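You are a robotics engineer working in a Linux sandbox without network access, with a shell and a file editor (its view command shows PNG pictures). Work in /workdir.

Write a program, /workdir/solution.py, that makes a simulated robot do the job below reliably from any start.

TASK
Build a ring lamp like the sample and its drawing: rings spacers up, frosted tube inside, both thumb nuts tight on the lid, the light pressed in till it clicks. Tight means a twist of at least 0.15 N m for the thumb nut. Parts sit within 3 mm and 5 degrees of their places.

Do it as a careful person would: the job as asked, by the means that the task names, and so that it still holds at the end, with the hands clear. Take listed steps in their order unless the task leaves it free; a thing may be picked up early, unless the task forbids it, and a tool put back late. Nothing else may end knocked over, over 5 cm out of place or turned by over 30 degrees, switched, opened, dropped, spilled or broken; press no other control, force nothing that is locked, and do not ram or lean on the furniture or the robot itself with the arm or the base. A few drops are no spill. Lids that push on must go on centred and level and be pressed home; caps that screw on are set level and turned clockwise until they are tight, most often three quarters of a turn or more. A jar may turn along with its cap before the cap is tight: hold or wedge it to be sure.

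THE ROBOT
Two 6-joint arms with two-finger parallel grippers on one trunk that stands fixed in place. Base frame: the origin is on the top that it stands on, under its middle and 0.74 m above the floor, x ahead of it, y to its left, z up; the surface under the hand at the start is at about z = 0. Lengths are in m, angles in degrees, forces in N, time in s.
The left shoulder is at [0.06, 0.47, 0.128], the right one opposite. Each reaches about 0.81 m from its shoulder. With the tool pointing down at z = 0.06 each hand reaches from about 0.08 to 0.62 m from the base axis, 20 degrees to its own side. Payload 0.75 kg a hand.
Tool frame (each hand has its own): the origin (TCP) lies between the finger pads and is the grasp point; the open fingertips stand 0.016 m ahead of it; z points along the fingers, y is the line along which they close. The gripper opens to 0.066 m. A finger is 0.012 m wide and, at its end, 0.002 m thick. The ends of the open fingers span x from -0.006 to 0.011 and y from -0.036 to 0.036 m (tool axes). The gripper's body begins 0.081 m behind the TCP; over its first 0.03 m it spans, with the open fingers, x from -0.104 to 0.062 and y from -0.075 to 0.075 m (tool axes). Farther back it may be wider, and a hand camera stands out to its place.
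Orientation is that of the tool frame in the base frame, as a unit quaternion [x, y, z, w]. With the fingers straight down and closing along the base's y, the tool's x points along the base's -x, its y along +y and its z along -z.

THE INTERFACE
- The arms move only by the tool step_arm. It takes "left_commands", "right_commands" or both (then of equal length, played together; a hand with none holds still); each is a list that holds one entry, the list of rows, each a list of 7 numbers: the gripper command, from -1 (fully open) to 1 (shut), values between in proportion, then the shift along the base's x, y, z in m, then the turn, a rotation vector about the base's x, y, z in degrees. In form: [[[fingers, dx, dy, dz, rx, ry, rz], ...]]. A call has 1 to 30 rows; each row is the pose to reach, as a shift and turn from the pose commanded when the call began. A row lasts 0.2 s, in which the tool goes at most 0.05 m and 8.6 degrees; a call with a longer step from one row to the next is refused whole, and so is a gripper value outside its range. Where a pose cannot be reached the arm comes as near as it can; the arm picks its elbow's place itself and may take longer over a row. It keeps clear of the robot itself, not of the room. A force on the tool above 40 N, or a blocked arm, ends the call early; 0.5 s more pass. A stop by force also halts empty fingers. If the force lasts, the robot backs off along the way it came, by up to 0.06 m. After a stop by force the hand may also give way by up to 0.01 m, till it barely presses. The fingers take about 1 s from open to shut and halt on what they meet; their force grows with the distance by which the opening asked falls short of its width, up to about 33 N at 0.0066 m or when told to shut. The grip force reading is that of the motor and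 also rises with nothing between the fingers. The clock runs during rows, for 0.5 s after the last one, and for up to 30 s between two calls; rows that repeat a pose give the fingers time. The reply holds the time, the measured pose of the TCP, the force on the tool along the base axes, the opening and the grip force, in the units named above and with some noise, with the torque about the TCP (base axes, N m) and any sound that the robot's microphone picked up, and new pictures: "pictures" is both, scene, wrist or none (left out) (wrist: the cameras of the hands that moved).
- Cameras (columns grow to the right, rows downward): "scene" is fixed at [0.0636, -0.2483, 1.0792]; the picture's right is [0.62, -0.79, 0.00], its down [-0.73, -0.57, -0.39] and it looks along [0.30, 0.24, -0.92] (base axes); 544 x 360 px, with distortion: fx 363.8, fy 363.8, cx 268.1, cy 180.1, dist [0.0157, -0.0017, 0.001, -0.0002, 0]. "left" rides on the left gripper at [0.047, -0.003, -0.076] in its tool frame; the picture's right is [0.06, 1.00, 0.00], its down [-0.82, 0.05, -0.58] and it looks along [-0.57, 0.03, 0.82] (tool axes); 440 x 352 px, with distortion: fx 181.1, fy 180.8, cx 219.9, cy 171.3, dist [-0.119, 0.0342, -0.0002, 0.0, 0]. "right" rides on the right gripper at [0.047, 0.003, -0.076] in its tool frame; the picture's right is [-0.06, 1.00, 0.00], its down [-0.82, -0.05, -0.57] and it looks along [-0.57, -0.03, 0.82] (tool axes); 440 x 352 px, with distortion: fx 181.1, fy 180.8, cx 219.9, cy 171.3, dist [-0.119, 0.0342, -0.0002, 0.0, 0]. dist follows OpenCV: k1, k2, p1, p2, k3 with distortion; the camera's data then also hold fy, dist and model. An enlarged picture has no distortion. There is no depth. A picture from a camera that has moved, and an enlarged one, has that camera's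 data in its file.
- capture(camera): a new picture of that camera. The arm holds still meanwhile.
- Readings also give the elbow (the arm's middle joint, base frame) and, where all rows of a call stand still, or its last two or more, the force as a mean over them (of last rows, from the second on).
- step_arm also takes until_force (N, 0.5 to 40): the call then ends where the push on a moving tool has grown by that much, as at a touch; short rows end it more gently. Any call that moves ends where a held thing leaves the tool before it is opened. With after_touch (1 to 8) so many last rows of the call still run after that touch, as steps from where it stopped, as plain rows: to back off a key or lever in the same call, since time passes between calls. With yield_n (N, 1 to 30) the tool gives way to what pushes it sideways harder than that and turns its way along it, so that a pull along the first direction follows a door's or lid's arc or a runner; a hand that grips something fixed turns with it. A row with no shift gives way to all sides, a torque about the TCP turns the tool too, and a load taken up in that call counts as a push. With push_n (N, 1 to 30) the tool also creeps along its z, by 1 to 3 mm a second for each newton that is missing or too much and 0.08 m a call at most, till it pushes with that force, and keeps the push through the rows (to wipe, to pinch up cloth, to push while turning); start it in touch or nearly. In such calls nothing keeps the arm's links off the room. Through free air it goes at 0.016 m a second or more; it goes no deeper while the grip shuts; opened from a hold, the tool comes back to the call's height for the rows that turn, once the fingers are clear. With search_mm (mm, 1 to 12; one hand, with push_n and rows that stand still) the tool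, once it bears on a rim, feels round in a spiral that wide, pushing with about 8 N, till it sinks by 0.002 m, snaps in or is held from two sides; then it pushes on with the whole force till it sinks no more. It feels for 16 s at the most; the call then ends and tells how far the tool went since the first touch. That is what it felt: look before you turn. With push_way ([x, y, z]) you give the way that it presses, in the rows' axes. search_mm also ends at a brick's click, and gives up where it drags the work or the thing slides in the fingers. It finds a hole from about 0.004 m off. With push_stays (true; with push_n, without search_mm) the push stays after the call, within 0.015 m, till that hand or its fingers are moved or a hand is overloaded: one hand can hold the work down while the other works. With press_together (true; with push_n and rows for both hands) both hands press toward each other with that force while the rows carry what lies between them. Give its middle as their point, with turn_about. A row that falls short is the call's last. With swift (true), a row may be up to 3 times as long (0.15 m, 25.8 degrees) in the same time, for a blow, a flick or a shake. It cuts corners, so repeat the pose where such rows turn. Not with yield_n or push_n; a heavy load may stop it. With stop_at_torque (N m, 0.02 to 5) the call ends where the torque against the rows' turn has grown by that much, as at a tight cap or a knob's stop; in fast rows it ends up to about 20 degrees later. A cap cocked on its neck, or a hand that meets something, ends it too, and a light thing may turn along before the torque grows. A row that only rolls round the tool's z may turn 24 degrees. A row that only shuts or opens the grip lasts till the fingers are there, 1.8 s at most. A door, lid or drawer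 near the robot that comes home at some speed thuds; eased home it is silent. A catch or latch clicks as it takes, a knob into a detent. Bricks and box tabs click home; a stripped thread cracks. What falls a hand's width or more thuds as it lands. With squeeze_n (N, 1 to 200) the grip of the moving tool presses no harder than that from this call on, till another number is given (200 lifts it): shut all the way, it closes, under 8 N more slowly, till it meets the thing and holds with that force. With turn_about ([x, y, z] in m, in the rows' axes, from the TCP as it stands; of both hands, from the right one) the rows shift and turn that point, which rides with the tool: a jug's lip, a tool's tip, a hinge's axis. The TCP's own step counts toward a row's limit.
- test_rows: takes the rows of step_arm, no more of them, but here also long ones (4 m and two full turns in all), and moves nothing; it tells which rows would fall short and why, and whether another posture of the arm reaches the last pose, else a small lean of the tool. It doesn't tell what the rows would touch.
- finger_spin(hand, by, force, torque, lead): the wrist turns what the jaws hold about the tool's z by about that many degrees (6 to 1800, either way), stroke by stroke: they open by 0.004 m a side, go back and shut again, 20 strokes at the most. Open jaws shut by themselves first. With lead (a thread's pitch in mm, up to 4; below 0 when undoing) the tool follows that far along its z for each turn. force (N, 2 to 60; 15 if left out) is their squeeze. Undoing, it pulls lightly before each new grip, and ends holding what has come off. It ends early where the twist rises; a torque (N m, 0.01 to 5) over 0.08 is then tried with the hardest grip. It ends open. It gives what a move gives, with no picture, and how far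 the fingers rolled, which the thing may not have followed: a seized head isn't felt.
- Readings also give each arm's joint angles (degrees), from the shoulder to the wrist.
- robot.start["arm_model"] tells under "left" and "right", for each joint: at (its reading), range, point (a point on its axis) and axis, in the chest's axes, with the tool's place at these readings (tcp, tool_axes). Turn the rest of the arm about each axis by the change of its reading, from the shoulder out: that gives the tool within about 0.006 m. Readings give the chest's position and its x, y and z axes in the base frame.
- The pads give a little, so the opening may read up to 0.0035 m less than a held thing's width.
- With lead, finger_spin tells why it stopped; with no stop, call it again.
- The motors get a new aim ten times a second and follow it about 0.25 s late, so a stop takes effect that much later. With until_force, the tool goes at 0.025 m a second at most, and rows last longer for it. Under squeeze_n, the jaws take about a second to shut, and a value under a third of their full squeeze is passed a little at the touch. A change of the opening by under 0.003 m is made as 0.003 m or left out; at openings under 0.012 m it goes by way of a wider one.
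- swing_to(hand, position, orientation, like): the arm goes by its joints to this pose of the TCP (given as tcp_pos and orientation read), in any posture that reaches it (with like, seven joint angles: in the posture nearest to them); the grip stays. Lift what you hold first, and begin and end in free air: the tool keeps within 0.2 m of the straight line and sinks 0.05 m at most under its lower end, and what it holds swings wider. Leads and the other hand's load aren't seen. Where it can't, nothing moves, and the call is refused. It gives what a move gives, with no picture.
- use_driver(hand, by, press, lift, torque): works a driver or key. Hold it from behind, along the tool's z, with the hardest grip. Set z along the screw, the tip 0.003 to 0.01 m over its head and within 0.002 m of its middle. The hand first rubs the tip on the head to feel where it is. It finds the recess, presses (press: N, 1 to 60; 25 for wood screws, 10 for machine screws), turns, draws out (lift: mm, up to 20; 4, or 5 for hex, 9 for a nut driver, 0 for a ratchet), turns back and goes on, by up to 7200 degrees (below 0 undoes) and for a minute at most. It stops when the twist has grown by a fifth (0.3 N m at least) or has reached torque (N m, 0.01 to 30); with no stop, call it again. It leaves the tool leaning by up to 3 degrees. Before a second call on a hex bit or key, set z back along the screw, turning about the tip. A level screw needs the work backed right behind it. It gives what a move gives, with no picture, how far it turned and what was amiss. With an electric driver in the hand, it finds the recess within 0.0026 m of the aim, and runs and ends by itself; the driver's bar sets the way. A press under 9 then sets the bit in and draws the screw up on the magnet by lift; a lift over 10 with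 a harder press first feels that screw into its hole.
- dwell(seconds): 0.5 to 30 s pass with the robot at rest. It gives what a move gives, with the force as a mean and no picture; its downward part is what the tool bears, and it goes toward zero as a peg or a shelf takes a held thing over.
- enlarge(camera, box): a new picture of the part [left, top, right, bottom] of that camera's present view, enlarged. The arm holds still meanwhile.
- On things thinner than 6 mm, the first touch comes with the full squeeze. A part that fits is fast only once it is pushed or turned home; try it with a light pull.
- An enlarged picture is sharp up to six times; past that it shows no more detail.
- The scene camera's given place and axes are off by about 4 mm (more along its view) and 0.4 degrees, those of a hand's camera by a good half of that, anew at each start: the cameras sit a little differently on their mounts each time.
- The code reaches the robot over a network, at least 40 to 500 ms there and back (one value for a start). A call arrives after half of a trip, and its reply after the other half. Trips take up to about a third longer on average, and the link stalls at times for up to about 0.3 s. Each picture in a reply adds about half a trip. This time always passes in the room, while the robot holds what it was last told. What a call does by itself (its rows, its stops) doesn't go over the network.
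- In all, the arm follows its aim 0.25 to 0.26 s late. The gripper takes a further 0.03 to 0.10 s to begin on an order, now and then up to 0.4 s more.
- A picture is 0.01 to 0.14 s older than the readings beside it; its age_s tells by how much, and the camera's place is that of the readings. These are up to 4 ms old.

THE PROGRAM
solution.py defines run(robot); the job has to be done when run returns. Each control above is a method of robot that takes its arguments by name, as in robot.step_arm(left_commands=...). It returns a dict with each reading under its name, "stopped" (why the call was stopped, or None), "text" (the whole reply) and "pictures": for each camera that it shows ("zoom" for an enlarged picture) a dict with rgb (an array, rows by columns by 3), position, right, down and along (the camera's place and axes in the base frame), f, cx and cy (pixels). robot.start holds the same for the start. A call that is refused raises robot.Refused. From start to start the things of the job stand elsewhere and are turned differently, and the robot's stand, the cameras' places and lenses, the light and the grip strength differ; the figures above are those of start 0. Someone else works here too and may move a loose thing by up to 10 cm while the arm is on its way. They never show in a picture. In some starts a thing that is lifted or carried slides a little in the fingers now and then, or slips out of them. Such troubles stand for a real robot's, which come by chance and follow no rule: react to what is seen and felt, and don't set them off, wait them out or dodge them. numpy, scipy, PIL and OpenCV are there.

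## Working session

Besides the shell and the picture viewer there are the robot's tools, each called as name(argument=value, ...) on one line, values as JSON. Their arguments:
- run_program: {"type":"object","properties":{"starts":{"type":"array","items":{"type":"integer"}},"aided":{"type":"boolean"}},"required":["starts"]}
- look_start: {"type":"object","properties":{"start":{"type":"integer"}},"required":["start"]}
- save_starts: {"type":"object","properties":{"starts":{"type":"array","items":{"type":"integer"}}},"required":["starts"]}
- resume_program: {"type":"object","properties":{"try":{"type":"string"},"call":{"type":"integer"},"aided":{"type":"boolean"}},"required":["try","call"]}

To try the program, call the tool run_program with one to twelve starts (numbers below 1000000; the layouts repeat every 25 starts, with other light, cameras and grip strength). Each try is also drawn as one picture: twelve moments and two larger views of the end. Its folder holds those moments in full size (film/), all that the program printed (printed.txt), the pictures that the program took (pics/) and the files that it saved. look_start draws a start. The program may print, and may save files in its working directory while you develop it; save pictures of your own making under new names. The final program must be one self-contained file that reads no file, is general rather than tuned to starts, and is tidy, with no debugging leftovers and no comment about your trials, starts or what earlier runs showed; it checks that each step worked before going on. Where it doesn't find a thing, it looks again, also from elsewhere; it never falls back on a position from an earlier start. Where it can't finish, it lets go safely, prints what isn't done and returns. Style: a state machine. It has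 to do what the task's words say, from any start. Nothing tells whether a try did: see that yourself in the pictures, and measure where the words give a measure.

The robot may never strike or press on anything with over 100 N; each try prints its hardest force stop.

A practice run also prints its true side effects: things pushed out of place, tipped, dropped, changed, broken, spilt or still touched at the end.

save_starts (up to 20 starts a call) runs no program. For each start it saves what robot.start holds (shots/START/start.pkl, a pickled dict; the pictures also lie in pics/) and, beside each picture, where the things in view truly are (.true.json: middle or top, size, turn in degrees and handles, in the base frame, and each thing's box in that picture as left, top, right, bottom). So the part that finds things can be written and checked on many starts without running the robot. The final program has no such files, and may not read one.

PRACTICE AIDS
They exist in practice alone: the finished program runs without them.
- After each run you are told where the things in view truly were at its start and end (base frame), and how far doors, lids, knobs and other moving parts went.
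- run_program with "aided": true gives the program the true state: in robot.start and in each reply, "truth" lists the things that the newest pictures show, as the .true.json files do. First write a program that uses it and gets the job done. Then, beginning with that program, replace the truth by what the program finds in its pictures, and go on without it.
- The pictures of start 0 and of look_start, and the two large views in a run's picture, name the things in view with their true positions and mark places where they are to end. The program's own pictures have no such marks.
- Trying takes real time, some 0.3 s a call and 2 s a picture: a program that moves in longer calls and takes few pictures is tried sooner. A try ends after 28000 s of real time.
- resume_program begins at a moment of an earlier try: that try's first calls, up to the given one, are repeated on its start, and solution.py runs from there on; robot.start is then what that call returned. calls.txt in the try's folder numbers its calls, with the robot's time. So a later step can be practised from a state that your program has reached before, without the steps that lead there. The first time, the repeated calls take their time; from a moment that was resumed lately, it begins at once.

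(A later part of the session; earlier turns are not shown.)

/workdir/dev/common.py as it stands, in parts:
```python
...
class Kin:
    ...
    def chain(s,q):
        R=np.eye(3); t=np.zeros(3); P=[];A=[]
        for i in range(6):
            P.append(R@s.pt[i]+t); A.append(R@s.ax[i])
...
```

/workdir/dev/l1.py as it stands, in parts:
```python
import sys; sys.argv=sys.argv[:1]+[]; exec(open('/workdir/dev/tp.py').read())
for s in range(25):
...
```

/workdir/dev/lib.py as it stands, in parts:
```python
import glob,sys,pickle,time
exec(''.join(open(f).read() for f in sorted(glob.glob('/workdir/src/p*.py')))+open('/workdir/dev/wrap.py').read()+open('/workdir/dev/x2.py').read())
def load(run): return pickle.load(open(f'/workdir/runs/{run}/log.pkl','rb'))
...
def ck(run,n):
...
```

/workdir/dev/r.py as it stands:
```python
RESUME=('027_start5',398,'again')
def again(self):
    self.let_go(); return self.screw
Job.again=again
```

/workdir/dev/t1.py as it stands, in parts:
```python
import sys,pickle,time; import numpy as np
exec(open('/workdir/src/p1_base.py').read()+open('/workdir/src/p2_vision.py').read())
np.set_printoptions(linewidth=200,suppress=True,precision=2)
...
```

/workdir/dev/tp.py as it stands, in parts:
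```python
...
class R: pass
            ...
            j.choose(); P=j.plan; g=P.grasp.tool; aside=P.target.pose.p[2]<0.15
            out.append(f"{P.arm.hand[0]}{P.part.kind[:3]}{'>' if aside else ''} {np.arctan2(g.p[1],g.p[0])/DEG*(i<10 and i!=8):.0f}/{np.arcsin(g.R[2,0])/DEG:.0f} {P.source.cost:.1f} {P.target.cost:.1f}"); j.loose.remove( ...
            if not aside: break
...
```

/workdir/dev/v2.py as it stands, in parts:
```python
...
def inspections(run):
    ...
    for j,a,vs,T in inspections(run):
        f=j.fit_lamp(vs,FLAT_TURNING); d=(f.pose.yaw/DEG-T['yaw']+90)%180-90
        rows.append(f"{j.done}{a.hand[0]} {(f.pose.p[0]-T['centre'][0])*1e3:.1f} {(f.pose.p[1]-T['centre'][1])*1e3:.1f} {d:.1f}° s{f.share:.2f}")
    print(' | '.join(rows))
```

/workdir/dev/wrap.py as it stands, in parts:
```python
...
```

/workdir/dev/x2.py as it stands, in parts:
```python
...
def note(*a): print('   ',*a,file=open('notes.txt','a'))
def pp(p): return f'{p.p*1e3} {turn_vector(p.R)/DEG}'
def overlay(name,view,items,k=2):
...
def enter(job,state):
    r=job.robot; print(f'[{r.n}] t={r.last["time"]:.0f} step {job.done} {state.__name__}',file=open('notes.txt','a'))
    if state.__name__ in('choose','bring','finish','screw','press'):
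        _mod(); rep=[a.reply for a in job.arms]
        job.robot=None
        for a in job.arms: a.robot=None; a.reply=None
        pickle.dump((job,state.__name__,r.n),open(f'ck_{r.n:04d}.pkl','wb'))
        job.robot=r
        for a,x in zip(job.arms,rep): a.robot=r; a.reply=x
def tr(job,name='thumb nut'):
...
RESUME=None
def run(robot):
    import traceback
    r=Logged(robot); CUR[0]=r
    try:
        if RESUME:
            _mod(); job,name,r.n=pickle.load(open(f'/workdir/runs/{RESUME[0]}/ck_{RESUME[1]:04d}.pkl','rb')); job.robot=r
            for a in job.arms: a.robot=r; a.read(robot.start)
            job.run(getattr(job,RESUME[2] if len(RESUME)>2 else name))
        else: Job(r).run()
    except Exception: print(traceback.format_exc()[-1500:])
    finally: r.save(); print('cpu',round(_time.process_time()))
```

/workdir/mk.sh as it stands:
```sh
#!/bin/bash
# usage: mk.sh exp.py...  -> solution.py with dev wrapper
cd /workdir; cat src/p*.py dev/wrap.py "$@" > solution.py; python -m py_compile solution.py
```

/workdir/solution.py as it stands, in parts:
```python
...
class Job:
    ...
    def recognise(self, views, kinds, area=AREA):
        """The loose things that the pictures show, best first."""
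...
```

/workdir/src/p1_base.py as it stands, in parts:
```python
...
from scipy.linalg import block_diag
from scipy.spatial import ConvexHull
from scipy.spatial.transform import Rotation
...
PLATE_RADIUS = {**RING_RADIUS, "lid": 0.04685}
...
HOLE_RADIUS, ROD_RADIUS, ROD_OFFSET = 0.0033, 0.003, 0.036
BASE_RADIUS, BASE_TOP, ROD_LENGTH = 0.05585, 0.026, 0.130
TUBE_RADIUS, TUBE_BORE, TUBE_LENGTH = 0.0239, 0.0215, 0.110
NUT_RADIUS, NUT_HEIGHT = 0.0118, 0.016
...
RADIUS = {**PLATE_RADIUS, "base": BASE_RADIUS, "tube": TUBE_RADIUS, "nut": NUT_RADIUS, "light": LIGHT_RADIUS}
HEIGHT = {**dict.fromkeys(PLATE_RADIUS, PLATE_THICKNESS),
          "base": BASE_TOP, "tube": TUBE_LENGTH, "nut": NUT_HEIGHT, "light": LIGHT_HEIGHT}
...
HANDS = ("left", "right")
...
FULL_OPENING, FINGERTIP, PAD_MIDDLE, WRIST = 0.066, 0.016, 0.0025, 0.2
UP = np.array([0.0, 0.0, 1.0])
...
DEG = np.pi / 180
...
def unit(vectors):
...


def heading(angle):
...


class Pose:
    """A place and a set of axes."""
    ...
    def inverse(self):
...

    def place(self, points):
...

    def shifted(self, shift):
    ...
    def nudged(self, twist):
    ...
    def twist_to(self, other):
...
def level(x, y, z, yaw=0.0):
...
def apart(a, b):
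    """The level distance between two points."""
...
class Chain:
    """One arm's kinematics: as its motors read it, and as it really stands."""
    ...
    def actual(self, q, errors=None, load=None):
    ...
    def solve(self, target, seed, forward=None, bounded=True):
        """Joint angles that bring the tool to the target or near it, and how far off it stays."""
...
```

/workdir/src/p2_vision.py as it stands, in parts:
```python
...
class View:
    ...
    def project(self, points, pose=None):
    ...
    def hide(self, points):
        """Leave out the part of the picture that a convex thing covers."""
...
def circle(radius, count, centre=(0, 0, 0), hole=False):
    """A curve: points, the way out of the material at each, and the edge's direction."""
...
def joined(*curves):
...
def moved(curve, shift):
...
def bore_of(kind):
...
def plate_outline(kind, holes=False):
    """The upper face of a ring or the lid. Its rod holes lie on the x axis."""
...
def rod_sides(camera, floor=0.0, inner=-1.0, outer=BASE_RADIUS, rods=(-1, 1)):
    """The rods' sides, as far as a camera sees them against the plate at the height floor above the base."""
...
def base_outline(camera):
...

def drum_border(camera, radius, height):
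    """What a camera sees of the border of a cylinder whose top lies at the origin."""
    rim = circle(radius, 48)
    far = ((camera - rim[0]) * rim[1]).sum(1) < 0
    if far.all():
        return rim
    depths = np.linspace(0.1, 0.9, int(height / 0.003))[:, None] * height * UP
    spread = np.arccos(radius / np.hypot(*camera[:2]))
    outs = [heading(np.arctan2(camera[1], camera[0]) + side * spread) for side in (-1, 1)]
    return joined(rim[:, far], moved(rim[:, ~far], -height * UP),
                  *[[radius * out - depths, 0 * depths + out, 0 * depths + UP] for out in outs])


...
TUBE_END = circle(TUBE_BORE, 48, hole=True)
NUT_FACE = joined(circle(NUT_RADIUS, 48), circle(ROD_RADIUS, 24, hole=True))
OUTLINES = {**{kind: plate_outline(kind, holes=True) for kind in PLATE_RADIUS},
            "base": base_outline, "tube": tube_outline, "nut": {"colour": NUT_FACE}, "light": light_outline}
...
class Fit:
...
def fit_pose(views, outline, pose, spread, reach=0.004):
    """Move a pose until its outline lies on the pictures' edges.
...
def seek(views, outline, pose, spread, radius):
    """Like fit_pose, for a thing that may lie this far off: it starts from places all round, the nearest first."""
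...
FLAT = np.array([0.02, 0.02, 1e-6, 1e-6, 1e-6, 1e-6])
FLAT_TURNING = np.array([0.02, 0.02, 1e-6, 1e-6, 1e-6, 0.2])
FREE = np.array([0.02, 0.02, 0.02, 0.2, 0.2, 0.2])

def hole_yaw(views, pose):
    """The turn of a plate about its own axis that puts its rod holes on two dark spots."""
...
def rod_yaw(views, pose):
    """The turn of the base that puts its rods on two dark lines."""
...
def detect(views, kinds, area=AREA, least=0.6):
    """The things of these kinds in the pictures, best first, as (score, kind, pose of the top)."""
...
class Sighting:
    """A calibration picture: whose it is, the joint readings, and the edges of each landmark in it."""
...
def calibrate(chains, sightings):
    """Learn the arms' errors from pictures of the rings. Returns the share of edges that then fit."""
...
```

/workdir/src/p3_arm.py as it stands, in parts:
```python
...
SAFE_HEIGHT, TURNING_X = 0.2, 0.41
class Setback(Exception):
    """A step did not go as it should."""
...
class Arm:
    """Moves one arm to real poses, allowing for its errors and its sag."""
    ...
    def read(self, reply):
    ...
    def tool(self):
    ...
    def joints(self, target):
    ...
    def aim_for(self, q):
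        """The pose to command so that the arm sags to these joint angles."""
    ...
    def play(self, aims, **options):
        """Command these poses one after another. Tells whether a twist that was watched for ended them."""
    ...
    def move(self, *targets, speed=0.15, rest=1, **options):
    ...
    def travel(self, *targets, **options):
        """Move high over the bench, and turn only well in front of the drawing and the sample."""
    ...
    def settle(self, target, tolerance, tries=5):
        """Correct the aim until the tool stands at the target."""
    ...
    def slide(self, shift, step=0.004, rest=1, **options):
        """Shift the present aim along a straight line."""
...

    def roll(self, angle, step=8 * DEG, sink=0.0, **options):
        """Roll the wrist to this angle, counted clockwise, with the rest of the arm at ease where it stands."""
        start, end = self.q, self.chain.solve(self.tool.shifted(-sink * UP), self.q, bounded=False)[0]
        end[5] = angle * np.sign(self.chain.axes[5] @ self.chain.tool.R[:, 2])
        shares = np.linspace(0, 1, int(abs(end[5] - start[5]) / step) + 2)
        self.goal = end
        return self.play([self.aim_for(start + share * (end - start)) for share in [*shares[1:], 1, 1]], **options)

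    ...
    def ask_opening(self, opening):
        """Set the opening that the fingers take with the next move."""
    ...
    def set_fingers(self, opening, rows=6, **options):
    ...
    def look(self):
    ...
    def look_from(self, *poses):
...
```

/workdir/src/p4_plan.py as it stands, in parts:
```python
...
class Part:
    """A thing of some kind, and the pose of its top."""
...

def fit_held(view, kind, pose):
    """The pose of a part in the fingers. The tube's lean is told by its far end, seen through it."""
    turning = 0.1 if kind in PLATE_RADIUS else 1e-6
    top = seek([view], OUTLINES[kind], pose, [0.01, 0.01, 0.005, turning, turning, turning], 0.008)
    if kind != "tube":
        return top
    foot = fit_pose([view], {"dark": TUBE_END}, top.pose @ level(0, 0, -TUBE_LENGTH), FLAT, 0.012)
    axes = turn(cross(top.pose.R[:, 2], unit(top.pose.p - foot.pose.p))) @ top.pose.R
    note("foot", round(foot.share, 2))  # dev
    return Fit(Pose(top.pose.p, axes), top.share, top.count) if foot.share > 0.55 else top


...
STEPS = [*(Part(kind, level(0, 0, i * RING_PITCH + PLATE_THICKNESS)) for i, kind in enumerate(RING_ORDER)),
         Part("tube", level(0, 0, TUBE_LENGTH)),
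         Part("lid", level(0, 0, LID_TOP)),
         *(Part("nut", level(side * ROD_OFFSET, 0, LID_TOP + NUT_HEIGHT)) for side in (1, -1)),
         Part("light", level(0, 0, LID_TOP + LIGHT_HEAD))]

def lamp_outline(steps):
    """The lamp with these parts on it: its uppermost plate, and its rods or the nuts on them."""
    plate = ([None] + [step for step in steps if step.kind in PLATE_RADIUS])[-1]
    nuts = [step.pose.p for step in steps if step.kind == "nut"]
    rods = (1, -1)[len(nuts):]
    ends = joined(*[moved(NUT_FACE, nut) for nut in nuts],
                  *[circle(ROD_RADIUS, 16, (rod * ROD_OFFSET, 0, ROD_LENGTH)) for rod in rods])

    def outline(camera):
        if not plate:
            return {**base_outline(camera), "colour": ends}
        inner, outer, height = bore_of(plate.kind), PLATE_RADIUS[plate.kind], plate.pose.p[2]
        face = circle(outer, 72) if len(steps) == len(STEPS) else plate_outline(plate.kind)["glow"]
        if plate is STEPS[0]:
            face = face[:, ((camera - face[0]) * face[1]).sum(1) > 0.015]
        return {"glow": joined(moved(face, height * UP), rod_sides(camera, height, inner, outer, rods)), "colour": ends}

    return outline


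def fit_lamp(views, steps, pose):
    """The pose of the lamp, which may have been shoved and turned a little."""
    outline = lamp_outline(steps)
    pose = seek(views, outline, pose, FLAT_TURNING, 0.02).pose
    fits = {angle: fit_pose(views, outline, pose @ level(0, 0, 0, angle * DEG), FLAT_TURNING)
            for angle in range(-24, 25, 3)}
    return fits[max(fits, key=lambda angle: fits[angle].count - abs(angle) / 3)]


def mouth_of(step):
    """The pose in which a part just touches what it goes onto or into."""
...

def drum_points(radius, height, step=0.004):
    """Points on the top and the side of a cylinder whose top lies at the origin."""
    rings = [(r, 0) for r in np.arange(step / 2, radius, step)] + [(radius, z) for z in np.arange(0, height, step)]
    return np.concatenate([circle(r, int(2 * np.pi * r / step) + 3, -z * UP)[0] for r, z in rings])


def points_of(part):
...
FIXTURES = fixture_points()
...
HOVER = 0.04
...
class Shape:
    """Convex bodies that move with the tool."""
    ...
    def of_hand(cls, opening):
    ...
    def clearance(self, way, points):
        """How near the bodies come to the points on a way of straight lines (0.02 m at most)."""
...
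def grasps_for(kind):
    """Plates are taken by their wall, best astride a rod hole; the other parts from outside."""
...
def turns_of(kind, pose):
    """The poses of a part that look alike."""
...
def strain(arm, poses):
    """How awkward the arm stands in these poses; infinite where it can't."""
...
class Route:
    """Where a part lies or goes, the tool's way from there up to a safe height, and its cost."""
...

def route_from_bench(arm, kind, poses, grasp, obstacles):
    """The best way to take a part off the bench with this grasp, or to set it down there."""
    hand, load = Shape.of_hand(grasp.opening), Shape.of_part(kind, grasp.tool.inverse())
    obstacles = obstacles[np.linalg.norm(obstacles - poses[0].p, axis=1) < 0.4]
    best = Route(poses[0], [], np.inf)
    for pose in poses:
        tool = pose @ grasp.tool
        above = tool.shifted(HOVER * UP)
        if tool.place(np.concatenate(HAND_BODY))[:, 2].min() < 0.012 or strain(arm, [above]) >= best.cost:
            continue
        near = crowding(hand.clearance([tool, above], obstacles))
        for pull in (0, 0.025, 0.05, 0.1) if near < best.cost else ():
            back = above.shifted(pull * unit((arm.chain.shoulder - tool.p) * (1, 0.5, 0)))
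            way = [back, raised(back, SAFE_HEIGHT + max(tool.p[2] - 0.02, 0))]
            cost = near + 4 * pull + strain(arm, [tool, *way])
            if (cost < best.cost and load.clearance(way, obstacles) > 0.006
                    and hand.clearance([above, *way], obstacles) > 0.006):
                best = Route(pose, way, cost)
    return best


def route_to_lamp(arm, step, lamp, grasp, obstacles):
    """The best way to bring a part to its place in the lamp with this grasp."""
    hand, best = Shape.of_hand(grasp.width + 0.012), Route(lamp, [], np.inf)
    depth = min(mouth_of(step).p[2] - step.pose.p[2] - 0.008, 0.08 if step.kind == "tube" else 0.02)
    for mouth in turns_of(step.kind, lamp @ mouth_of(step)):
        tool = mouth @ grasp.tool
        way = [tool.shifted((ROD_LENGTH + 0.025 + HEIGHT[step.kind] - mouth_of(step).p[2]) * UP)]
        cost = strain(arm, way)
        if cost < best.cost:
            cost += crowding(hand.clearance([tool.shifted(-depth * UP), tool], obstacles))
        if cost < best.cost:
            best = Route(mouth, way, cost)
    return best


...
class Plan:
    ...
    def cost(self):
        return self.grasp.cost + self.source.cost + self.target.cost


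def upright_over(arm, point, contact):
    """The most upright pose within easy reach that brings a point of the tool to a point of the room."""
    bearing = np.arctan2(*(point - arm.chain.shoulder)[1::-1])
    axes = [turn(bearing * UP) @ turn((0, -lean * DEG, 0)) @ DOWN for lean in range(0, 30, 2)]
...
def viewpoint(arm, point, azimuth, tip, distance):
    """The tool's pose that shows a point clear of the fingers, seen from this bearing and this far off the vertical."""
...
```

```bash
cd /workdir; cat > src/p5_job.py <<'E'
# -------------------------------------------------------------------- the job

# Where the hands look from: x, y to the arm's own side, z, and yaw, roll and pitch in degrees.
STATIONS = [(0.26, 0.33, 0.22, 60, -25, -25), (0.26, 0.15, 0.22, 60, 25, -25), (0.26, 0.02, 0.25, 60, -15, 15),
            (0.32, 0.05, 0.23, 0, 0, 0), (0.20, 0.19, 0.22, 15, -25, 25), (0.28, 0.25, 0.20, -60, 25, -25),
            (0.36, 0.11, 0.25, -120, 25, -25), (0.25, 0.04, 0.25, -150, -25, -25), (0.28, 0.24, 0.20, -165, 25, -25),
            (0.38, 0.33, 0.19, -135, -15, 25), (0.30, 0.45, 0.22, -30, 10, 20), (0.38, 0.42, 0.22, 0, 0, 0)]
PARKING = (0.27, 0.40, 0.25)
PATIENCE = 45  # so many states may pass before the next part has to sit in its place
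LEAST_SHARE = 0.5
ELBOW_ROOM = 0.19
NUT_GRIP, NUT_OPENING = np.array([0.001, 0, 0.0085]), 0.038
SEATING_TWIST, TIGHT_TWISTS = 0.06, (0.24, 0.22, 0.2, 0.18)


class Job:
    """The state machine. Each state is a method that returns the next one."""

    def __init__(self, robot):
        self.robot = robot
        self.arms = [Arm(robot, hand) for hand in HANDS]
        self.loose = []            # the parts on the bench
        self.lamp = None           # the pose of the base's top
        self.lamp_seen_by = None   # the arm that measured it last
        self.done = 0              # how many parts sit in their places
        self.plan = None           # how the present part is moved
        self.held = None           # its pose in the tool's axes while it is held
        self.at_lamp = False       # whether it has been taken to the lamp
        self.fastened = False      # whether it has been tightened or pressed home
        self.bias = np.zeros(6)    # what is added to the aim in its strokes
        self.tours = 0
        self.patience = PATIENCE

    def run(self):
        state = self.survey
        state = getattr(self, "first", state)  # dev
        while state and self.patience:
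            self.patience -= 1
            state = self.attempt(state)
        if state:
            self.attempt(self.recover)
        if self.done < len(STEPS):
            print("Not done: these parts are not in place:", ", ".join(step.kind for step in STEPS[self.done:]))

    def attempt(self, state):
        enter(self, state)  # dev
        try:
            return state()
        except (Setback, self.robot.Refused) as setback:
            print(f"Setback: {setback}")
            note("SETBACK", setback)  # dev
            return self.recover

    # What is known of the bench.

    @property
    def step(self):
        return STEPS[self.done]

    @property
    def seat(self):
        return self.lamp @ self.step.pose

    @property
    def built(self):
        return [Part("base", self.lamp)] + [Part(s.kind, self.lamp @ s.pose) for s in STEPS[:self.done]]

    @property
    def lamp_points(self):
        return np.concatenate([points_of(part) for part in self.built])

    def obstacles(self, but):
        return np.concatenate([FIXTURES] + [points_of(part) for part in self.built + self.loose if part is not but])

    # Looking.

    def tour(self):
        """Look over the bench with one hand after the other, each time from other places."""
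        shift, sightings = min(self.tours, 1) * 0.02 * heading(2.4 * self.tours), []
        self.tours += 1
        for arm in self.arms:
            for station in STATIONS:
                pose = arm.station(*station)
                view = arm.look_from(pose.shifted(shift) if strain(arm, [pose.shifted(shift)]) < np.inf else pose)
                sightings.append(Sighting(arm.chain, view.q, view, {}))
            self.park(arm)
        return sightings

    def take_stock(self, views):
        """Note the loose parts that the pictures show, and the base while it is bare."""
        for view in views if self.done else ():
            view.hide(self.lamp_points)
        found = recognise(views, {step.kind for step in STEPS[self.done:]} | (set() if self.done else {"base"}))
        self.loose = [part for part in found if part.kind != "base"]
        if not self.done:
            base = next((part.pose for part in found if part.kind == "base"), None)
            if not base:
                raise Setback("the base is not to be seen")
            self.lamp = base if base.R[1, 0] > 0 else base @ level(0, 0, 0, np.pi)

    def look_at_lamp(self, steps):
        """Two pictures of the lamp's top from different sides."""
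        arm = self.plan.arm
        top = self.lamp.place(max((step.pose.p[2] for step in steps if step.kind != "tube"), default=0) * UP)
        bearing = np.arctan2(*(arm.chain.shoulder - top)[1::-1])
        arm.ask_opening(FULL_OPENING)
        views = []
        for side in (-1, 1):
            poses = [viewpoint(arm, top, bearing + side * arm.side * swing * DEG, tip * DEG, distance)
                     for swing in (40, 25, 10) for tip in (30, 40, 50) for distance in (0.17, 0.2, 0.23, 0.27, 0.3)]
            poses = (pose for pose in poses if pose.p[2] > SAFE_HEIGHT + 0.005 and strain(arm, [pose]) < np.inf)
            views.append(arm.look_from(next(poses, arm.station(*STATIONS[2]))))
        return views

    def locate_lamp(self, views, steps):
        """Measure where the lamp stands with these parts on it. Tells whether it was seen so."""
        fit = fit_lamp(views, steps, self.lamp)
        note("lamp", self.lamp.twist_to(fit.pose) * U, round(fit.share, 2), fit.count, tr(self, "x"), round(fit.pose.yaw / DEG - 180, 1))  # dev
        for i, v in enumerate(views): overlay(f"lamp{self.done}_{i}", v, [(lamp_outline(steps), fit.pose)])  # dev
        if fit.share > LEAST_SHARE:
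            self.lamp, self.lamp_seen_by = fit.pose, self.plan.arm
        return fit.share > LEAST_SHARE

    def measure(self, view):
        """See how the part lies in the fingers, and leave it out of the picture."""
        kind = self.plan.part.kind
        fit = fit_held(view, kind, view.tool @ self.held)
        note("in hand", (view.tool @ self.held).twist_to(fit.pose) * U, round(fit.share, 2), fit.count)  # dev
        overlay(f"held{self.done}", view, [(OUTLINES[kind], fit.pose)] + [(TUBE_END, fit.pose @ level(0, 0, -TUBE_LENGTH))] * (kind == "tube"))  # dev
        if fit.share < 0.4:
            raise Setback(f"the {kind} is not seen in the fingers")
        self.held = view.tool.inverse() @ fit.pose
        view.hide(fit.pose.place(drum_points(RADIUS[kind] + 0.002, HEIGHT[kind])))
        return view

    # Planning.

    def best_plan(self, parts, destination):
        """The cheapest way to take one of these parts to where destination(arm, part, grasp) leads, or None."""
        plans = []
        for part, arm in itertools.product(parts, self.arms):
            obstacles = self.obstacles(but=part)
            for grasp in grasps_for(part.kind):
                if any(plan.cost < grasp.cost for plan in plans):
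                    break
                source = route_from_bench(arm, part.kind, turns_of(part.kind, part.pose), grasp, obstacles)
                target = destination(arm, part, grasp) if source.way else source
                plans += [Plan(arm, part, grasp, source, target)] if target.way else []
        return min(plans, key=lambda plan: plan.cost, default=None)

    def to_lamp(self, arm, part, grasp):
        return route_to_lamp(arm, self.step, self.lamp, grasp, self.lamp_points)

    def to_free_spot(self, arm, part, grasp):
        """The route to the roomiest place in easy reach of this arm, well away from the lamp."""
        obstacles = self.obstacles(but=part)
        spots = np.array([spot for spot in itertools.product(np.arange(0.16, 0.45, 0.02), np.arange(-0.4, 0.41, 0.02))
                          if 0.25 < apart(spot, arm.chain.shoulder) < 0.45
                          and apart(spot, self.lamp.p) > ELBOW_ROOM + 0.02])
        room = cKDTree(obstacles[:, :2]).query(spots)[0] - RADIUS[part.kind]
        poses = turns_of(part.kind, level(*spots[np.argmax(room)], HEIGHT[part.kind]))
        return route_from_bench(arm, part.kind, poses, grasp, obstacles) if room.max() > 0.025 else NO_ROUTE

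    # Handling.

    def park(self, arm):
        arm.ask_opening(FULL_OPENING)
        if apart(arm.tool.p, arm.station(*PARKING).p) > 0.02:
            arm.travel(arm.station(*PARKING), speed=0.2)
            arm.swing(arm.joints(arm.station(*PARKING)))

    def set_down(self, route):
        """Stand the held part on the bench and draw the hand away."""
        arm, target = self.plan.arm, route.pose @ self.held.inverse()
        arm.travel(*route.way[::-1], target.shifted(HOVER * UP), target.shifted(0.015 * UP))
        arm.settle(target.shifted(0.015 * UP), 0.003, 2)
        arm.slide((target.p[2] - 0.002 - arm.tool.p[2]) * UP)
        arm.set_fingers(self.plan.grasp.opening)
        self.held, self.at_lamp = None, False
        arm.slide(HOVER * UP)
        arm.move(*route.way)

    def mouth(self):
        """Where the present part meets the lamp, turned as planned."""
        return min(turns_of(self.step.kind, self.lamp @ mouth_of(self.step)),
                   key=lambda pose: np.linalg.norm(pose.twist_to(self.plan.target.pose)))

    def stroke(self, mouth, end, lift=0.0, **options):
        """Lower the held part to this height over its mouth, after lifting it if asked. Returns how it then lies."""
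        arm = self.plan.arm
        target = mouth @ self.held.inverse()
        start = arm.chain.actual(arm.goal).p[2] - target.p[2] + lift
        aims = [arm.aim.shifted(lift * UP)] * 2 if lift else []
        for height in np.linspace(start, end, int(abs(start - end) / 0.003) + 2)[0 if lift else 1:]:
            arm.goal = arm.chain.solve(target.shifted(height * UP), arm.goal, bounded=False)[0]
            aims.append(arm.aim_for(arm.goal).nudged(self.bias))
        arm.play(aims + aims[-1:], **options)
        miss = mouth.twist_to(arm.tool @ self.held)
        note("stroke", round(end * 1e3, 1), round(lift * 1e3), miss * U, self.bias * U, arm.force)  # dev
        return miss

    def take_aim(self, mouth):
        """Learn in free air by how much the arm misses when it comes down."""
        self.bias = np.zeros(6)
        for gain, lift in ((0.9, 0), (0.6, 0.014)):
            self.bias -= gain * (self.stroke(mouth, 0.009, lift) - (0, 0, 0.009, 0, 0, 0))

    def enter(self, mouth, depth):
        """Feel the held part into its mouth by light strokes, till it sinks by half this depth."""
        arm = self.plan.arm
        self.take_aim(mouth)
        for tried in range(20):
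            if tried % 3 == 2:
                arm.slide(0.02 * UP, rest=2, pictures="wrist")
                self.measure(arm.view())
            miss = self.stroke(mouth.nudged(search_offset(tried)), -depth, 0.02 * (tried > 0 and tried % 3 != 2))
            if miss[2] < -depth / 2:
                return miss
            self.bias -= 0.6 * miss * (1, 1, 0, 1, 1, 1)
            self.bias[2] -= max(miss[2] - 0.0005, 0)
        raise Setback(f"the {self.step.kind} does not go in")

    def floor(self, mouth):
        """How far below its mouth the hand can follow the held part."""
        hand, lamp = Shape.of_hand(self.plan.grasp.width + 0.012), self.lamp_points
        floor = self.step.pose.p[2] - mouth_of(self.step).p[2]
        while floor < 0 and hand.clearance([mouth.shifted(floor * UP) @ self.held.inverse()], lamp) < 0.003:
            floor += 0.001
        return floor

    def let_go(self):
        arm = self.plan.arm
        arm.set_fingers(self.plan.grasp.width + 0.012)
        self.held = None
        arm.rise(SAFE_HEIGHT)

    def twist(self, nut, span, step, torque):
        """One stroke on a nut, whose pose is kept up to date. Tells whether the twist rose to this torque."""
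        arm, height = self.plan.arm, self.seat.p[2] - 0.005
        arm.roll(-span / 2, pictures="wrist")
        fit = seek([arm.view()], OUTLINES["nut"], nut.pose, [0.01, 0.01, 0.0015, 1e-6, 1e-6, 1e-6], 0.008)
        note("nut", self.seat.twist_to(fit.pose)[:3] * 1e3, round(fit.share, 2), tr(self))  # dev
        overlay(f"nut{self.done}", arm.view(), [(OUTLINES["nut"], fit.pose)])  # dev
        if fit.share < LEAST_SHARE:
            raise Setback("the nut is not seen on its rod")
        nut.pose = fit.pose
        arm.settle(Pose((*nut.pose.p[:2], height) - arm.tool.R @ NUT_GRIP, arm.tool.R), 0.001, 4)
        arm.ask_opening(0)
        arm.play([arm.aim_for(arm.q)] * 5, squeeze_n=200)
        gripped = abs(arm.opening - 2 * NUT_RADIUS) < 0.004
        risen = gripped and arm.roll(span / 2, step, 0.001, stop_at_torque=torque)
        note("   twist", torque, risen, round(arm.q[5] / DEG), arm.opening, (arm.tool.place(NUT_GRIP) - (*nut.pose.p[:2], height)) * 1e3)  # dev
        arm.set_fingers(NUT_OPENING, 4)
        nut.pose = level(*arm.tool.place(NUT_GRIP)[:2], nut.pose.p[2])
        return risen

    # The states.

    def survey(self):
        """Learn the arms' errors and find the parts."""
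        for arm in self.arms:
            arm.chain.errors = np.zeros(len(Chain.SPREAD))
            arm.swing(arm.joints(arm.station(*PARKING)))
        sightings = self.tour()
        share = calibrate([arm.chain for arm in self.arms], sightings)
        note("calibration", share, *[arm.chain.errors[:6] / DEG for arm in self.arms])  # dev
        if share < 0.7:
            raise Setback("the arms' errors could not be learnt")
        self.take_stock([s.view for s in sightings])
        return self.choose

    def search(self):
        """Find the loose parts anew."""
        self.take_stock([s.view for s in self.tour()])
        return self.choose

    def choose(self):
        """Choose the next part, the arm and the grasp.

        A light that the growing lamp would wall in, or a part that lies badly, is first moved to a free spot.
        """
        if self.done == len(STEPS):
            return self.finish
        parts = [part for part in self.loose if part.kind == self.step.kind]
        if not parts:
            raise Setback(f"no {self.step.kind} is to be seen")
        walled_in = [part for part in self.loose if part.kind == "light" and self.done < 4
                     and apart(part.pose.p, self.lamp.p) < ELBOW_ROOM]
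        plan = (self.best_plan(walled_in, self.to_free_spot) or self.best_plan(parts, self.to_lamp)
                or self.best_plan(parts, self.to_free_spot))
        if not plan:
            raise Setback(f"the {self.step.kind} lies where no hand can take it")
        self.plan, self.fastened = plan, False
        note("plan", plan.arm.hand, plan.part.kind, pp(plan.grasp.tool), plan.target.pose.p, np.array([plan.grasp.cost, plan.source.cost, plan.target.cost]))  # dev
        for arm in self.arms:
            if arm is not plan.arm:
                self.park(arm)
        return self.inspect if plan.to_lamp and self.lamp_seen_by is not plan.arm else self.pick

    def inspect(self):
        """Measure where the lamp stands, with the arm that is to bring the next part."""
        steps = STEPS[:self.done]
        if not self.locate_lamp(self.look_at_lamp(steps), steps):
            raise Setback("the lamp is not where it was")
        return self.pick

    def pick(self):
        """Look at the part from close by, take it and lift it."""
        arm, part, grasp, source = self.plan.arm, self.plan.part, self.plan.grasp, self.plan.source
        arm.ask_opening(grasp.opening)
        view = arm.look_from(*source.way[::-1], (source.pose @ grasp.tool).shifted(HOVER * UP))
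        turning = 0.1 if part.kind in PLATE_RADIUS else 1e-6
        fit = seek([view], OUTLINES[part.kind], source.pose, [0.02, 0.02, 0.002, 0.01, 0.01, turning], 0.008)
        note("before", source.pose.twist_to(fit.pose) * U, round(fit.share, 2), fit.count)  # dev
        overlay(f"look{self.done}", view, [(OUTLINES[part.kind], fit.pose)])  # dev
        if fit.share < LEAST_SHARE:
            arm.move(*source.way)
            raise Setback(f"the {part.kind} is not where it was")
        target = fit.pose @ grasp.tool
        arm.move(target.shifted(0.02 * UP))
        arm.settle(target.shifted(0.02 * UP), 0.002, 3)
        arm.slide((target.p[2] + 0.003 - arm.tool.p[2]) * UP)
        arm.settle(target, 0.0015, 3)
        arm.set_fingers(0, squeeze_n=25 if part.kind == "tube" else 200)
        note("opening", arm.opening, round(grasp.width, 4), target.twist_to(arm.tool) * U)  # dev
        if abs(arm.opening - grasp.width) > 0.005:
            arm.set_fingers(grasp.opening)
            arm.move(target.shifted(HOVER * UP), *source.way)
            raise Setback(f"the fingers did not close on the {part.kind}")
        self.held = arm.tool.inverse() @ fit.pose
        self.held.p[1] = grasp.tool.inverse().p[1]
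        self.loose.remove(part)
        arm.slide(0.02 * UP)
        arm.move(*source.way)
        return self.bring if self.plan.to_lamp else self.shift

    def shift(self):
        """Set the part down on its free spot."""
        arm, route = self.plan.arm, self.plan.target
        self.measure(arm.look_from(route.way[-1]))
        self.set_down(route)
        self.loose.append(Part(self.plan.part.kind, route.pose))
        return self.choose

    def bring(self):
        """Carry the part over its place and measure it in the hand, with the lamp where that shows beside it."""
        arm, kind, over = self.plan.arm, self.step.kind, self.plan.target.way[-1]
        self.at_lamp = True
        if kind in PLATE_RADIUS:
            self.measure(arm.look_from(over))
            return self.thread
        if kind == "tube":
            back = 0.11 * unit((arm.chain.shoulder - over.p) * (1, 1, 0))
        else:
            back = -1.5 * RADIUS[kind] * unit(over.R[:, 0] * (1, 1, 0))
        view = self.measure(arm.look_from(over.shifted(back)))
        fit = fit_pose([view], lamp_outline(STEPS[:self.done]), self.lamp, FLAT)
        note("lamp", self.lamp.twist_to(fit.pose) * U, round(fit.share, 2), fit.count)  # dev
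        overlay(f"beside{self.done}", view, [(lamp_outline(STEPS[:self.done]), fit.pose)])  # dev
        if fit.share > LEAST_SHARE and fit.count > 30:
            self.lamp = fit.pose
        arm.move(over)
        return self.sink if kind == "tube" else self.set_on

    def thread(self):
        """Thread a ring or the lid onto the rods, and lower it as far as the hand can follow."""
        arm, mouth = self.plan.arm, self.mouth()
        self.enter(mouth, 0.007)
        self.stroke(mouth, self.floor(mouth), pictures="wrist")
        self.measure(arm.view())
        miss = mouth.twist_to(arm.tool @ self.held)
        if np.hypot(*miss[:2]) > 0.004 or np.hypot(*miss[3:5]) > 5 * DEG:
            raise Setback(f"the {self.step.kind} is not on both rods")
        self.let_go()
        return self.check

    def sink(self):
        """Lower the tube through the rings, keeping it on the lamp's axis."""
        mouth = self.mouth()
        floor = self.floor(mouth)
        miss, aim = self.enter(mouth, 0.008), -0.008
        while True:
            self.bias -= 0.6 * miss * (1, 1, 0, 1, 1, 1)
            aim = max(min(aim - 0.01, miss[2] - 0.012), floor - 0.006)
            miss = self.stroke(mouth, aim)
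            if miss[2] < floor + 0.004 or miss[2] > aim + 0.018 or aim < floor - 0.005:
                break
        if miss[2] > -0.06:
            raise Setback("the tube catches on a ring")
        self.let_go()
        return self.check

    def set_on(self):
        """Set a nut on the tip of its rod, or the light into the lid."""
        self.enter(self.mouth(), 0.005)
        self.let_go()
        return self.screw if self.step.kind == "nut" else self.press

    def screw(self):
        """Run the nut down its rod in long strokes, and tighten it in short ones."""
        arm, nut = self.plan.arm, Part("nut", self.seat.shifted(0.004 * UP))
        pose = upright_over(arm, self.seat.p - 0.005 * UP, NUT_GRIP)
        note("lean", pose.tilt / DEG)  # dev
        arm.ask_opening(NUT_OPENING)
        arm.move(pose.shifted(0.045 * UP), pose.shifted(0.025 * UP))
        arm.settle(pose.shifted(0.025 * UP), 0.002, 3)
        arm.slide((pose.p[2] + 0.003 - arm.tool.p[2]) * UP)
        self.fastened = any(self.twist(nut, 280 * DEG, 8 * DEG, SEATING_TWIST)
                            and any(self.twist(nut, 40 * DEG, 3 * DEG, torque) for torque in TIGHT_TWISTS)
                            for _ in range(12))
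        arm.rise(SAFE_HEIGHT)
        arm.swing(arm.goal)
        return self.check

    def press(self):
        """Press the light home with two fingertips beside its spot."""
        arm, tips = self.plan.arm, np.array([PAD_MIDDLE, 0, FINGERTIP])
        pose = upright_over(arm, self.seat.p + 0.02 * UP, tips)
        arm.ask_opening(0.02)
        arm.move(pose.shifted(0.02 * UP))
        arm.settle(pose, 0.001)
        arm.look(); note(tr(self, "lamp light"))  # dev
        arm.play([arm.aim] * 25, push_n=28, push_way=[0, 0, -1])
        note((arm.tool.place(tips) - self.seat.p) * 1e3, arm.force, {k: v for k, v in arm.reply.items() if "sound" in k or "hear" in k}, arm.reply["text"][-300:])  # dev
        self.fastened = True
        arm.goal, arm.aim = arm.q, arm.aim_for(arm.q)
        arm.rise(SAFE_HEIGHT + 0.02)
        arm.swing(arm.goal)
        return self.check

    def check(self):
        """See whether the part sits in its place, and fasten it again where it does not."""
        kind, steps = self.step.kind, STEPS[:self.done + 1]
        views = self.look_at_lamp(steps)
        self.locate_lamp(views, steps) or self.locate_lamp(views, steps[:-1])
        fit = fit_placed(views, self.step, self.lamp)
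        miss = self.seat.twist_to(fit.pose)
        note("placed", miss * U, round(fit.share, 2), fit.count)  # dev
        overlay(f"placed{self.done}", views[0], [(OUTLINES[kind], fit.pose)])  # dev
        there = fit.share > LEAST_SHARE and np.hypot(*miss[:2]) < 0.003
        seated = there and abs(miss[2]) < 0.0018 and fit.pose.tilt < 3 * DEG
        if there and kind in ("nut", "light") and not (seated and self.fastened):
            return self.screw if kind == "nut" else self.press
        self.at_lamp = False
        if not seated:
            raise Setback(f"the {kind} is not in its place")
        self.done, self.patience = self.done + 1, PATIENCE
        return self.choose

    def recover(self):
        """Draw the hands back, and return what they hold to the bench."""
        self.lamp_seen_by = None
        for arm in self.arms:
            if self.held and arm is self.plan.arm and arm.opening > 0.008:
                arm.rise(self.plan.target.way[-1].p[2])
                arm.swing(arm.goal)
                self.set_down(self.plan.source)
            else:
                arm.set_fingers(arm.opening + 0.012, 4)
                arm.rise(SAFE_HEIGHT)
                arm.swing(arm.goal)
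            self.park(arm)
        self.held = None
        return self.check if self.at_lamp else self.search if self.lamp else self.survey

    def finish(self):
        for arm in self.arms:
            self.park(arm)


def search_offset(count):
    """A small shift and turn, wider the more tries have failed."""
    size = np.clip((count - 2) / 10, 0, 1)
    return size * np.r_[0.0012 * heading(2.4 * count), 0, 0, 1.0 * DEG * np.sin(1.7 * count)]


E
python - <<'E'
def rep(a,b):
    global s
    assert s.count(a)>=1,a
    s=s.replace(a,b)
s=open('src/p1_base.py').read()
rep('import ConvexHull','import ConvexHull, cKDTree')
open('src/p1_base.py','w').write(s)
s=open('src/p3_arm.py').read()
rep('''    def roll(self,''','''    def rise(self, height):
        """Go straight up to this height, where the tool is lower."""
        if self.tool.p[2] < height:
            self.slide((height + 0.005 - self.tool.p[2]) * UP, step=0.008)

    def roll(self,''')
open('src/p3_arm.py','w').write(s)
s=open('src/p4_plan.py').read()
rep('''def fit_held(''','''def recognise(views, kinds):
    """The parts of these kinds that the pictures show on the bench, best first."""
    found = []
    for score, kind, pose in detect(views, kinds, least=0.68):
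        near = [view for view in views if unit(view.pose.p - pose.p)[2] > 0.55]
        if kind == "base":
            pose = fit_pose(near, {"glow": circle(BASE_RADIUS, 72)}, pose, FLAT).pose
            pose = pose @ level(0, 0, 0, rod_yaw(near, pose)) if near else pose
        elif kind in PLATE_RADIUS:
            pose = fit_pose(near, plate_outline(kind), pose, FLAT).pose
            pose = pose @ level(0, 0, 0, hole_yaw(near, pose)[0])
        fit = seek(near, OUTLINES[kind], pose, FLAT_TURNING if kind == "base" or kind in PLATE_RADIUS else FLAT, 0.004)
        note("seen", kind, round(score, 2), pp(fit.pose), round(fit.share, 2), fit.count)  # dev
        if fit.share > 0.5:
            found.append(Part(kind, fit.pose))
    return found


def fit_held(''')
rep('''def drum_points(''','''def fit_placed(views, step, lamp):
    """The pose of a part that was left on the lamp, anywhere between its seat and its mouth."""
    outline = plate_outline(step.kind) if step.kind in PLATE_RADIUS else OUTLINES[step.kind]
    outline = {"blue": TUBE_END} if step.kind == "tube" else outline
    spread = FREE if step.kind in PLATE_RADIUS else UPRIGHT
    best = Fit(lamp, 0.0, 0)
    for height in np.arange(0, mouth_of(step).p[2] - step.pose.p[2] + 0.004, 0.004):
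        best = max(best, fit_pose(views, outline, (lamp @ step.pose).shifted(height * UP), spread), key=lambda f: f.count)
        if best.share > 0.65:
            break
    return best


def drum_points(''')
rep('''def route_from_bench(''','''NO_ROUTE = Route(Pose(), [], np.inf)


def route_from_bench(''')
rep('best = Route(poses[0], [], np.inf)','best = NO_ROUTE')
rep('Route(lamp, [], np.inf)','NO_ROUTE')
rep('''        return self.grasp.cost + self.source.cost + self.target.cost
''','''        return self.grasp.cost + self.source.cost + self.target.cost

    @property
    def to_lamp(self):
        return self.target.pose.p[2] > BASE_TOP + ROD_LENGTH
''')
open('src/p4_plan.py','w').write(s)
s=open('src/p2_vision.py').read()
rep('FREE = np.array','UPRIGHT = np.array([0.02, 0.02, 0.02, 1e-6, 1e-6, 1e-6])\nFREE = np.array')
open('src/p2_vision.py','w').write(s)
s=open('dev/x2.py').read()
rep("('choose','bring','finish','screw','press')","('choose','bring','finish','screw','press','check','recover')")
rep("job.robot=None\n","job.robot=None; job.__dict__.pop('first',0)\n")
rep("            job.run(getattr(job,RESUME[2] if len(RESUME)>2 else name))","""            for k,v in dict(lamp_seen_by=None,at_lamp=False,fastened=False,tours=1).items(): job.__dict__.setdefault(k,v)
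            job.patience=PATIENCE; job.first=getattr(job,RESUME[2] if len(RESUME)>2 else name); job.run()""")
open('dev/x2.py','w').write(s)
s=open('dev/tp.py').read()
rep("(i<10 and i!=8)","(P.part.kind in PLATE_RADIUS)")
open('dev/tp.py','w').write(s)
E
grep calibration runs/*/notes.txt | cut -c1-70; ./mk.sh dev/x2.py; time python dev/tp.py 0 0 3
```

```text
runs/021_start2/notes.txt:    calibration 0.8855282503675699 [ 2.43 -0
runs/021_start5/notes.txt:    calibration 0.9929411764705882 [-0.79  0
runs/021_start8/notes.txt:    calibration 0.9944838455476753 [-0.01  0
runs/022_start2/notes.txt:    calibration 0.8894430590191189 [ 2.45 -0
runs/022_start5/notes.txt:    calibration 0.9948011437483754 [-0.78  0
runs/022_start8/notes.txt:    calibration 0.9928153273017563 [-0.01  0
0 23 [351.   8.] llig> 0/15 0.4 0.0 | lsma 0/0 0.0 0.1 | lmed 0/0 0.0 0.1 | llar 0/0 0.2 0.1 | rwid 0/0 0.0 0.1 | lwid 0/0 0.2 0.0 | rlar -3/10 0.3 0.1 | rmed 0/0 0.0 0.3 | rsma -3/-10 0.0 0.1 | rtub 0/30 0.1 0.5 | llid 0/0 0.0 0.3 | lnut 0/-5 0.0 0.2 | rnut 0/-5 0.2 0.3 | llig 0/-10 0.0 0.4
3 26 [358.  23.] llig> -0/-30 0.3 0.2 | lsma 0/0 0.0 0.0 | lmed 0/0 0.0 0.0 | llar 0/0 0.0 0.0 | lwid 0/0 0.2 0.0 | rwid -3/-10 0.2 0.1 | rlar -3/-10 0.0 0.2 | rmed -3/-10 0.0 0.3 | lsma 0/0 0.3 0.0 | rtub 0/30 0.1 0.6 | llid 0/0 0.0 0.2 | lnut 0/0 0.0 0.2 | rnut 0/-5 0.0 0.6 | llig 0/-10 0.0 0.3
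real	0m49.261s
user	0m49.159s
sys	0m0.091s
```

```bash
cd /workdir; sed -i 's/f=j.fit_lamp(vs,FLAT_TURNING); d=/t0=time.time(); f=fit_lamp(vs,STEPS[:j.done],j.lamp@level(0.004,-0.007,0,0.15)); d=/; s/s{f.share:.2f}")/s{f.share:.2f} {time.time()-t0:.1f}s")/' dev/v2.py; python dev/v2.py 022_start2 022_start5 022_start8 024_start5 034_start5; echo "RESUME=('034_start5',483,'choose')" > dev/r.py; ./mk.sh dev/x2.py dev/r.py
```

```text
022_start2
0l 1.3 6.1 -0.2° s0.76 0.4s | 1l 1.4 5.8 -0.6° s0.72 0.5s | 2r 1.6 6.3 -0.3° s0.68 0.8s | 2l 1.0 6.1 -0.7° s0.70 0.5s | 3l 1.3 6.3 -0.7° s0.74 0.4s | 4r 1.5 6.2 -0.2° s0.69 0.4s | 4r 1.5 6.3 -0.0° s0.65 0.4s | 4r 1.6 6.3 -0.1° s0.69 0.4s
022_start5
0l 5.1 1.3 0.6° s0.76 0.5s | 1l 5.2 0.7 0.1° s0.71 0.4s | 1l 5.3 0.4 0.1° s0.72 0.4s | 2l 5.4 1.3 0.2° s0.72 0.4s | 3l 5.8 1.1 -0.2° s0.68 0.5s | 4r 5.5 1.2 0.5° s0.82 0.5s | 4r 5.4 1.0 0.7° s0.80 0.5s | 5r 5.6 1.3 1.1° s0.78 0.4s | 6r 5.1 2.5 -0.0° s0.65 0.9s | 7l 5.9 1.9 0.4° s0.59 2.3s | 8r 5.2 2.1 -1.9° s0.67 2.3s | 8r 5.3 0.9 0.5° s0.66 2.1s
022_start8
0l -0.7 1.3 -0.5° s0.73 0.5s | 0l -0.7 1.0 -0.4° s0.75 0.5s | 1l -0.5 0.6 -1.5° s0.76 0.4s
024_start5
10l 46.7 60.3 -25.4° s0.12 2.0s
034_start5
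11l 5.2 1.6 -0.6° s0.72 0.5s | 11l 5.3 1.6 -0.6° s0.68 2.5s | 11l 5.1 1.6 -0.9° s0.72 2.5s
```

```bash
cd /workdir; cat > dev/v6.py <<'E'
import sys; A=sys.argv[1:]; sys.argv=['x']; exec(open('/workdir/dev/v2.py').read())
T=[]
for run,idx in (('022_start2',[0,4]),('022_start5',[1,9,10]),('022_start8',[2]),('034_start5',[0])):
    for i,(j,a,vs,t) in enumerate(inspections(run)):
        if i not in idx: continue
        f=fit_lamp(vs,STEPS[:j.done],j.lamp); row=[]
        for v in vs:
            for rod in (1,-1):
                c=circle(ROD_RADIUS,16,(rod*ROD_OFFSET,0,ROD_LENGTH))[0]; u=v.project(f.pose.place(c)); m=np.round(u.mean(0)); k=5
                im=cv2.getRectSubPix(np.clip(v.rgb,0,255).astype(np.uint8)[...,::-1].copy(),(31,31),tuple(map(float,m))); im=cv2.resize(im,None,fx=k,fy=k,interpolation=cv2.INTER_CUBIC)
                for p in (u-m+15.5)*k: cv2.circle(im,(int(p[0]),int(p[1])),1,(0,0,255),-1)
                cv2.putText(im,f'{run[-2:]} {j.done}',(2,10),0,0.35,(255,255,255)); row.append(im)
        T.append(np.hstack(row))
T+=[0*T[0]]*(len(T)%2)
cv2.imwrite('out/a.png',np.vstack([np.hstack(T[i:i+2]) for i in range(0,len(T),2)]))
E
python dev/v6.py
```

```text
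(no output)
```

View /workdir/out/a.png

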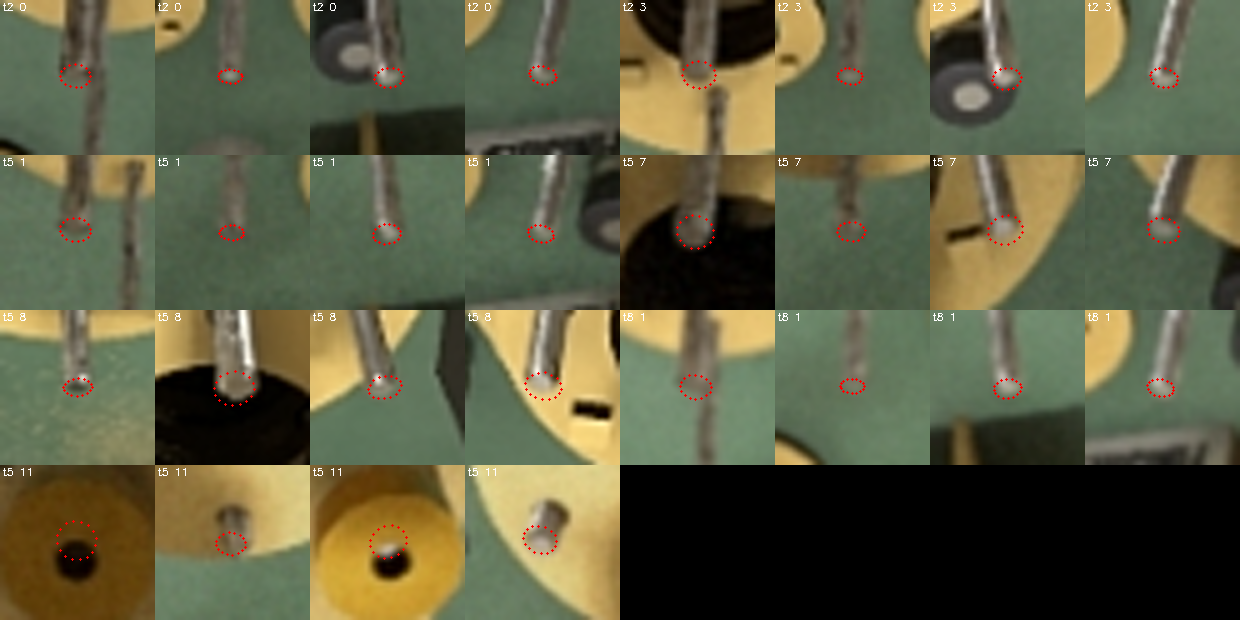

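```bash
cd /workdir; python - <<'E'
def rep(a,b):
    global s
    assert s.count(a)>=1,a
    s=s.replace(a,b)
s=open('src/p2_vision.py').read()
rep('''def drum_border(camera, radius, height):
    """What a camera sees of the border of a cylinder whose top lies at the origin."""
    rim = circle(radius, 48)
''','''def drum_border(camera, radius, height, count=48, foot=True):
    """What a camera sees of the border of a cylinder whose top lies at the origin."""
    rim = circle(radius, count)
''')
rep('''    depths = np.linspace(0.1, 0.9, int(height / 0.003))[:, None] * height * UP''','''    depths = np.linspace(0.1, 0.9, int(height / min(0.003, radius / 2)))[:, None] * height * UP''')
rep('moved(rim[:, ~far], -height * UP),','moved(rim[:, ~far & foot], -height * UP),')
open('src/p2_vision.py','w').write(s)
s=open('src/p4_plan.py').read()
i=s.index('def lamp_outline'); j=s.index('def fit_lamp')
s=s[:i]+'''def lamp_outline(steps):
    """The lamp with these parts on it: its uppermost plate, and its rods or the nuts on them."""
    plate = ([Part("base", Pose())] + [step for step in steps if step.kind in PLATE_RADIUS])[-1]
    nuts = [moved(NUT_FACE, step.pose.p) for step in steps if step.kind == "nut"]
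    height, rods = plate.pose.p[2], (1, -1)[len(nuts):]
    tips = [np.array([rod * ROD_OFFSET, 0, ROD_LENGTH - 0.0007]) for rod in rods]

    def outline(camera):
        ends = joined(*nuts, *[moved(drum_border(camera - tip, ROD_RADIUS, min(0.022, tip[2] - height), 12, False), tip)
                               for tip in tips])
        if plate.kind == "base":
            return {**base_outline(camera), "colour": ends}
        inner, outer = bore_of(plate.kind), PLATE_RADIUS[plate.kind]
        face = circle(outer, 72) if len(steps) == len(STEPS) else plate_outline(plate.kind)["glow"]
        if plate is STEPS[0]:
            face = face[:, ((camera - face[0]) * face[1]).sum(1) > 0.015]
        return {"glow": joined(moved(face, height * UP), rod_sides(camera, height, inner, outer, rods)), "colour": ends}

    return outline


'''+s[j:]
open('src/p4_plan.py','w').write(s)
E
python dev/v2.py 022_start2 022_start5 022_start8 034_start5 025_start5;  python dev/v6.py
```

```text
022_start2
0l 1.3 6.2 -0.2° s0.71 0.6s | 1l 1.5 5.8 -0.5° s0.67 2.5s | 2r 1.5 6.3 -0.3° s0.65 2.7s | 2l 1.0 6.1 -0.2° s0.67 0.9s | 3l 1.2 6.3 -0.5° s0.73 0.9s | 4r 1.5 6.2 -0.3° s0.72 2.7s | 4r 1.6 6.3 -0.1° s0.69 2.7s | 4r 1.6 6.3 -0.1° s0.69 2.6s
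022_start5
0l 5.1 1.4 0.4° s0.73 1.8s | 1l 5.0 0.7 0.2° s0.69 2.6s | 1l 5.3 0.5 0.2° s0.70 1.8s | 2l 5.4 1.3 0.1° s0.74 2.7s | 3l 5.6 1.1 0.4° s0.71 2.9s | 4r 5.5 1.2 0.3° s0.78 1.0s | 4r 5.4 1.0 0.3° s0.79 2.7s | 5r 5.5 1.3 0.4° s0.84 0.6s | 6r 5.3 2.5 0.3° s0.72 2.6s | 7l 5.6 1.4 0.1° s0.62 2.5s | 8r 5.1 1.9 0.3° s0.74 2.4s | 8r 5.3 1.1 0.7° s0.77 2.4s
022_start8
0l -0.7 1.4 -0.6° s0.70 0.5s | 0l -0.7 1.1 -0.7° s0.74 1.5s | 1l -0.5 0.6 -0.8° s0.74 2.5s
034_start5
11l 5.2 1.7 -0.5° s0.70 2.3s | 11l 5.3 1.6 -0.6° s0.69 2.3s | 11l 5.1 1.7 -0.8° s0.73 2.3s
025_start5
8r 5.3 1.0 0.7° s0.75 2.6s | 9l 5.3 1.1 0.4° s0.65 2.5s | 10l 5.1 1.0 0.4° s0.73 1.0s
```

```bash
cd /workdir; ./mk.sh dev/x2.py dev/r.py
```

```text
(no output)
```

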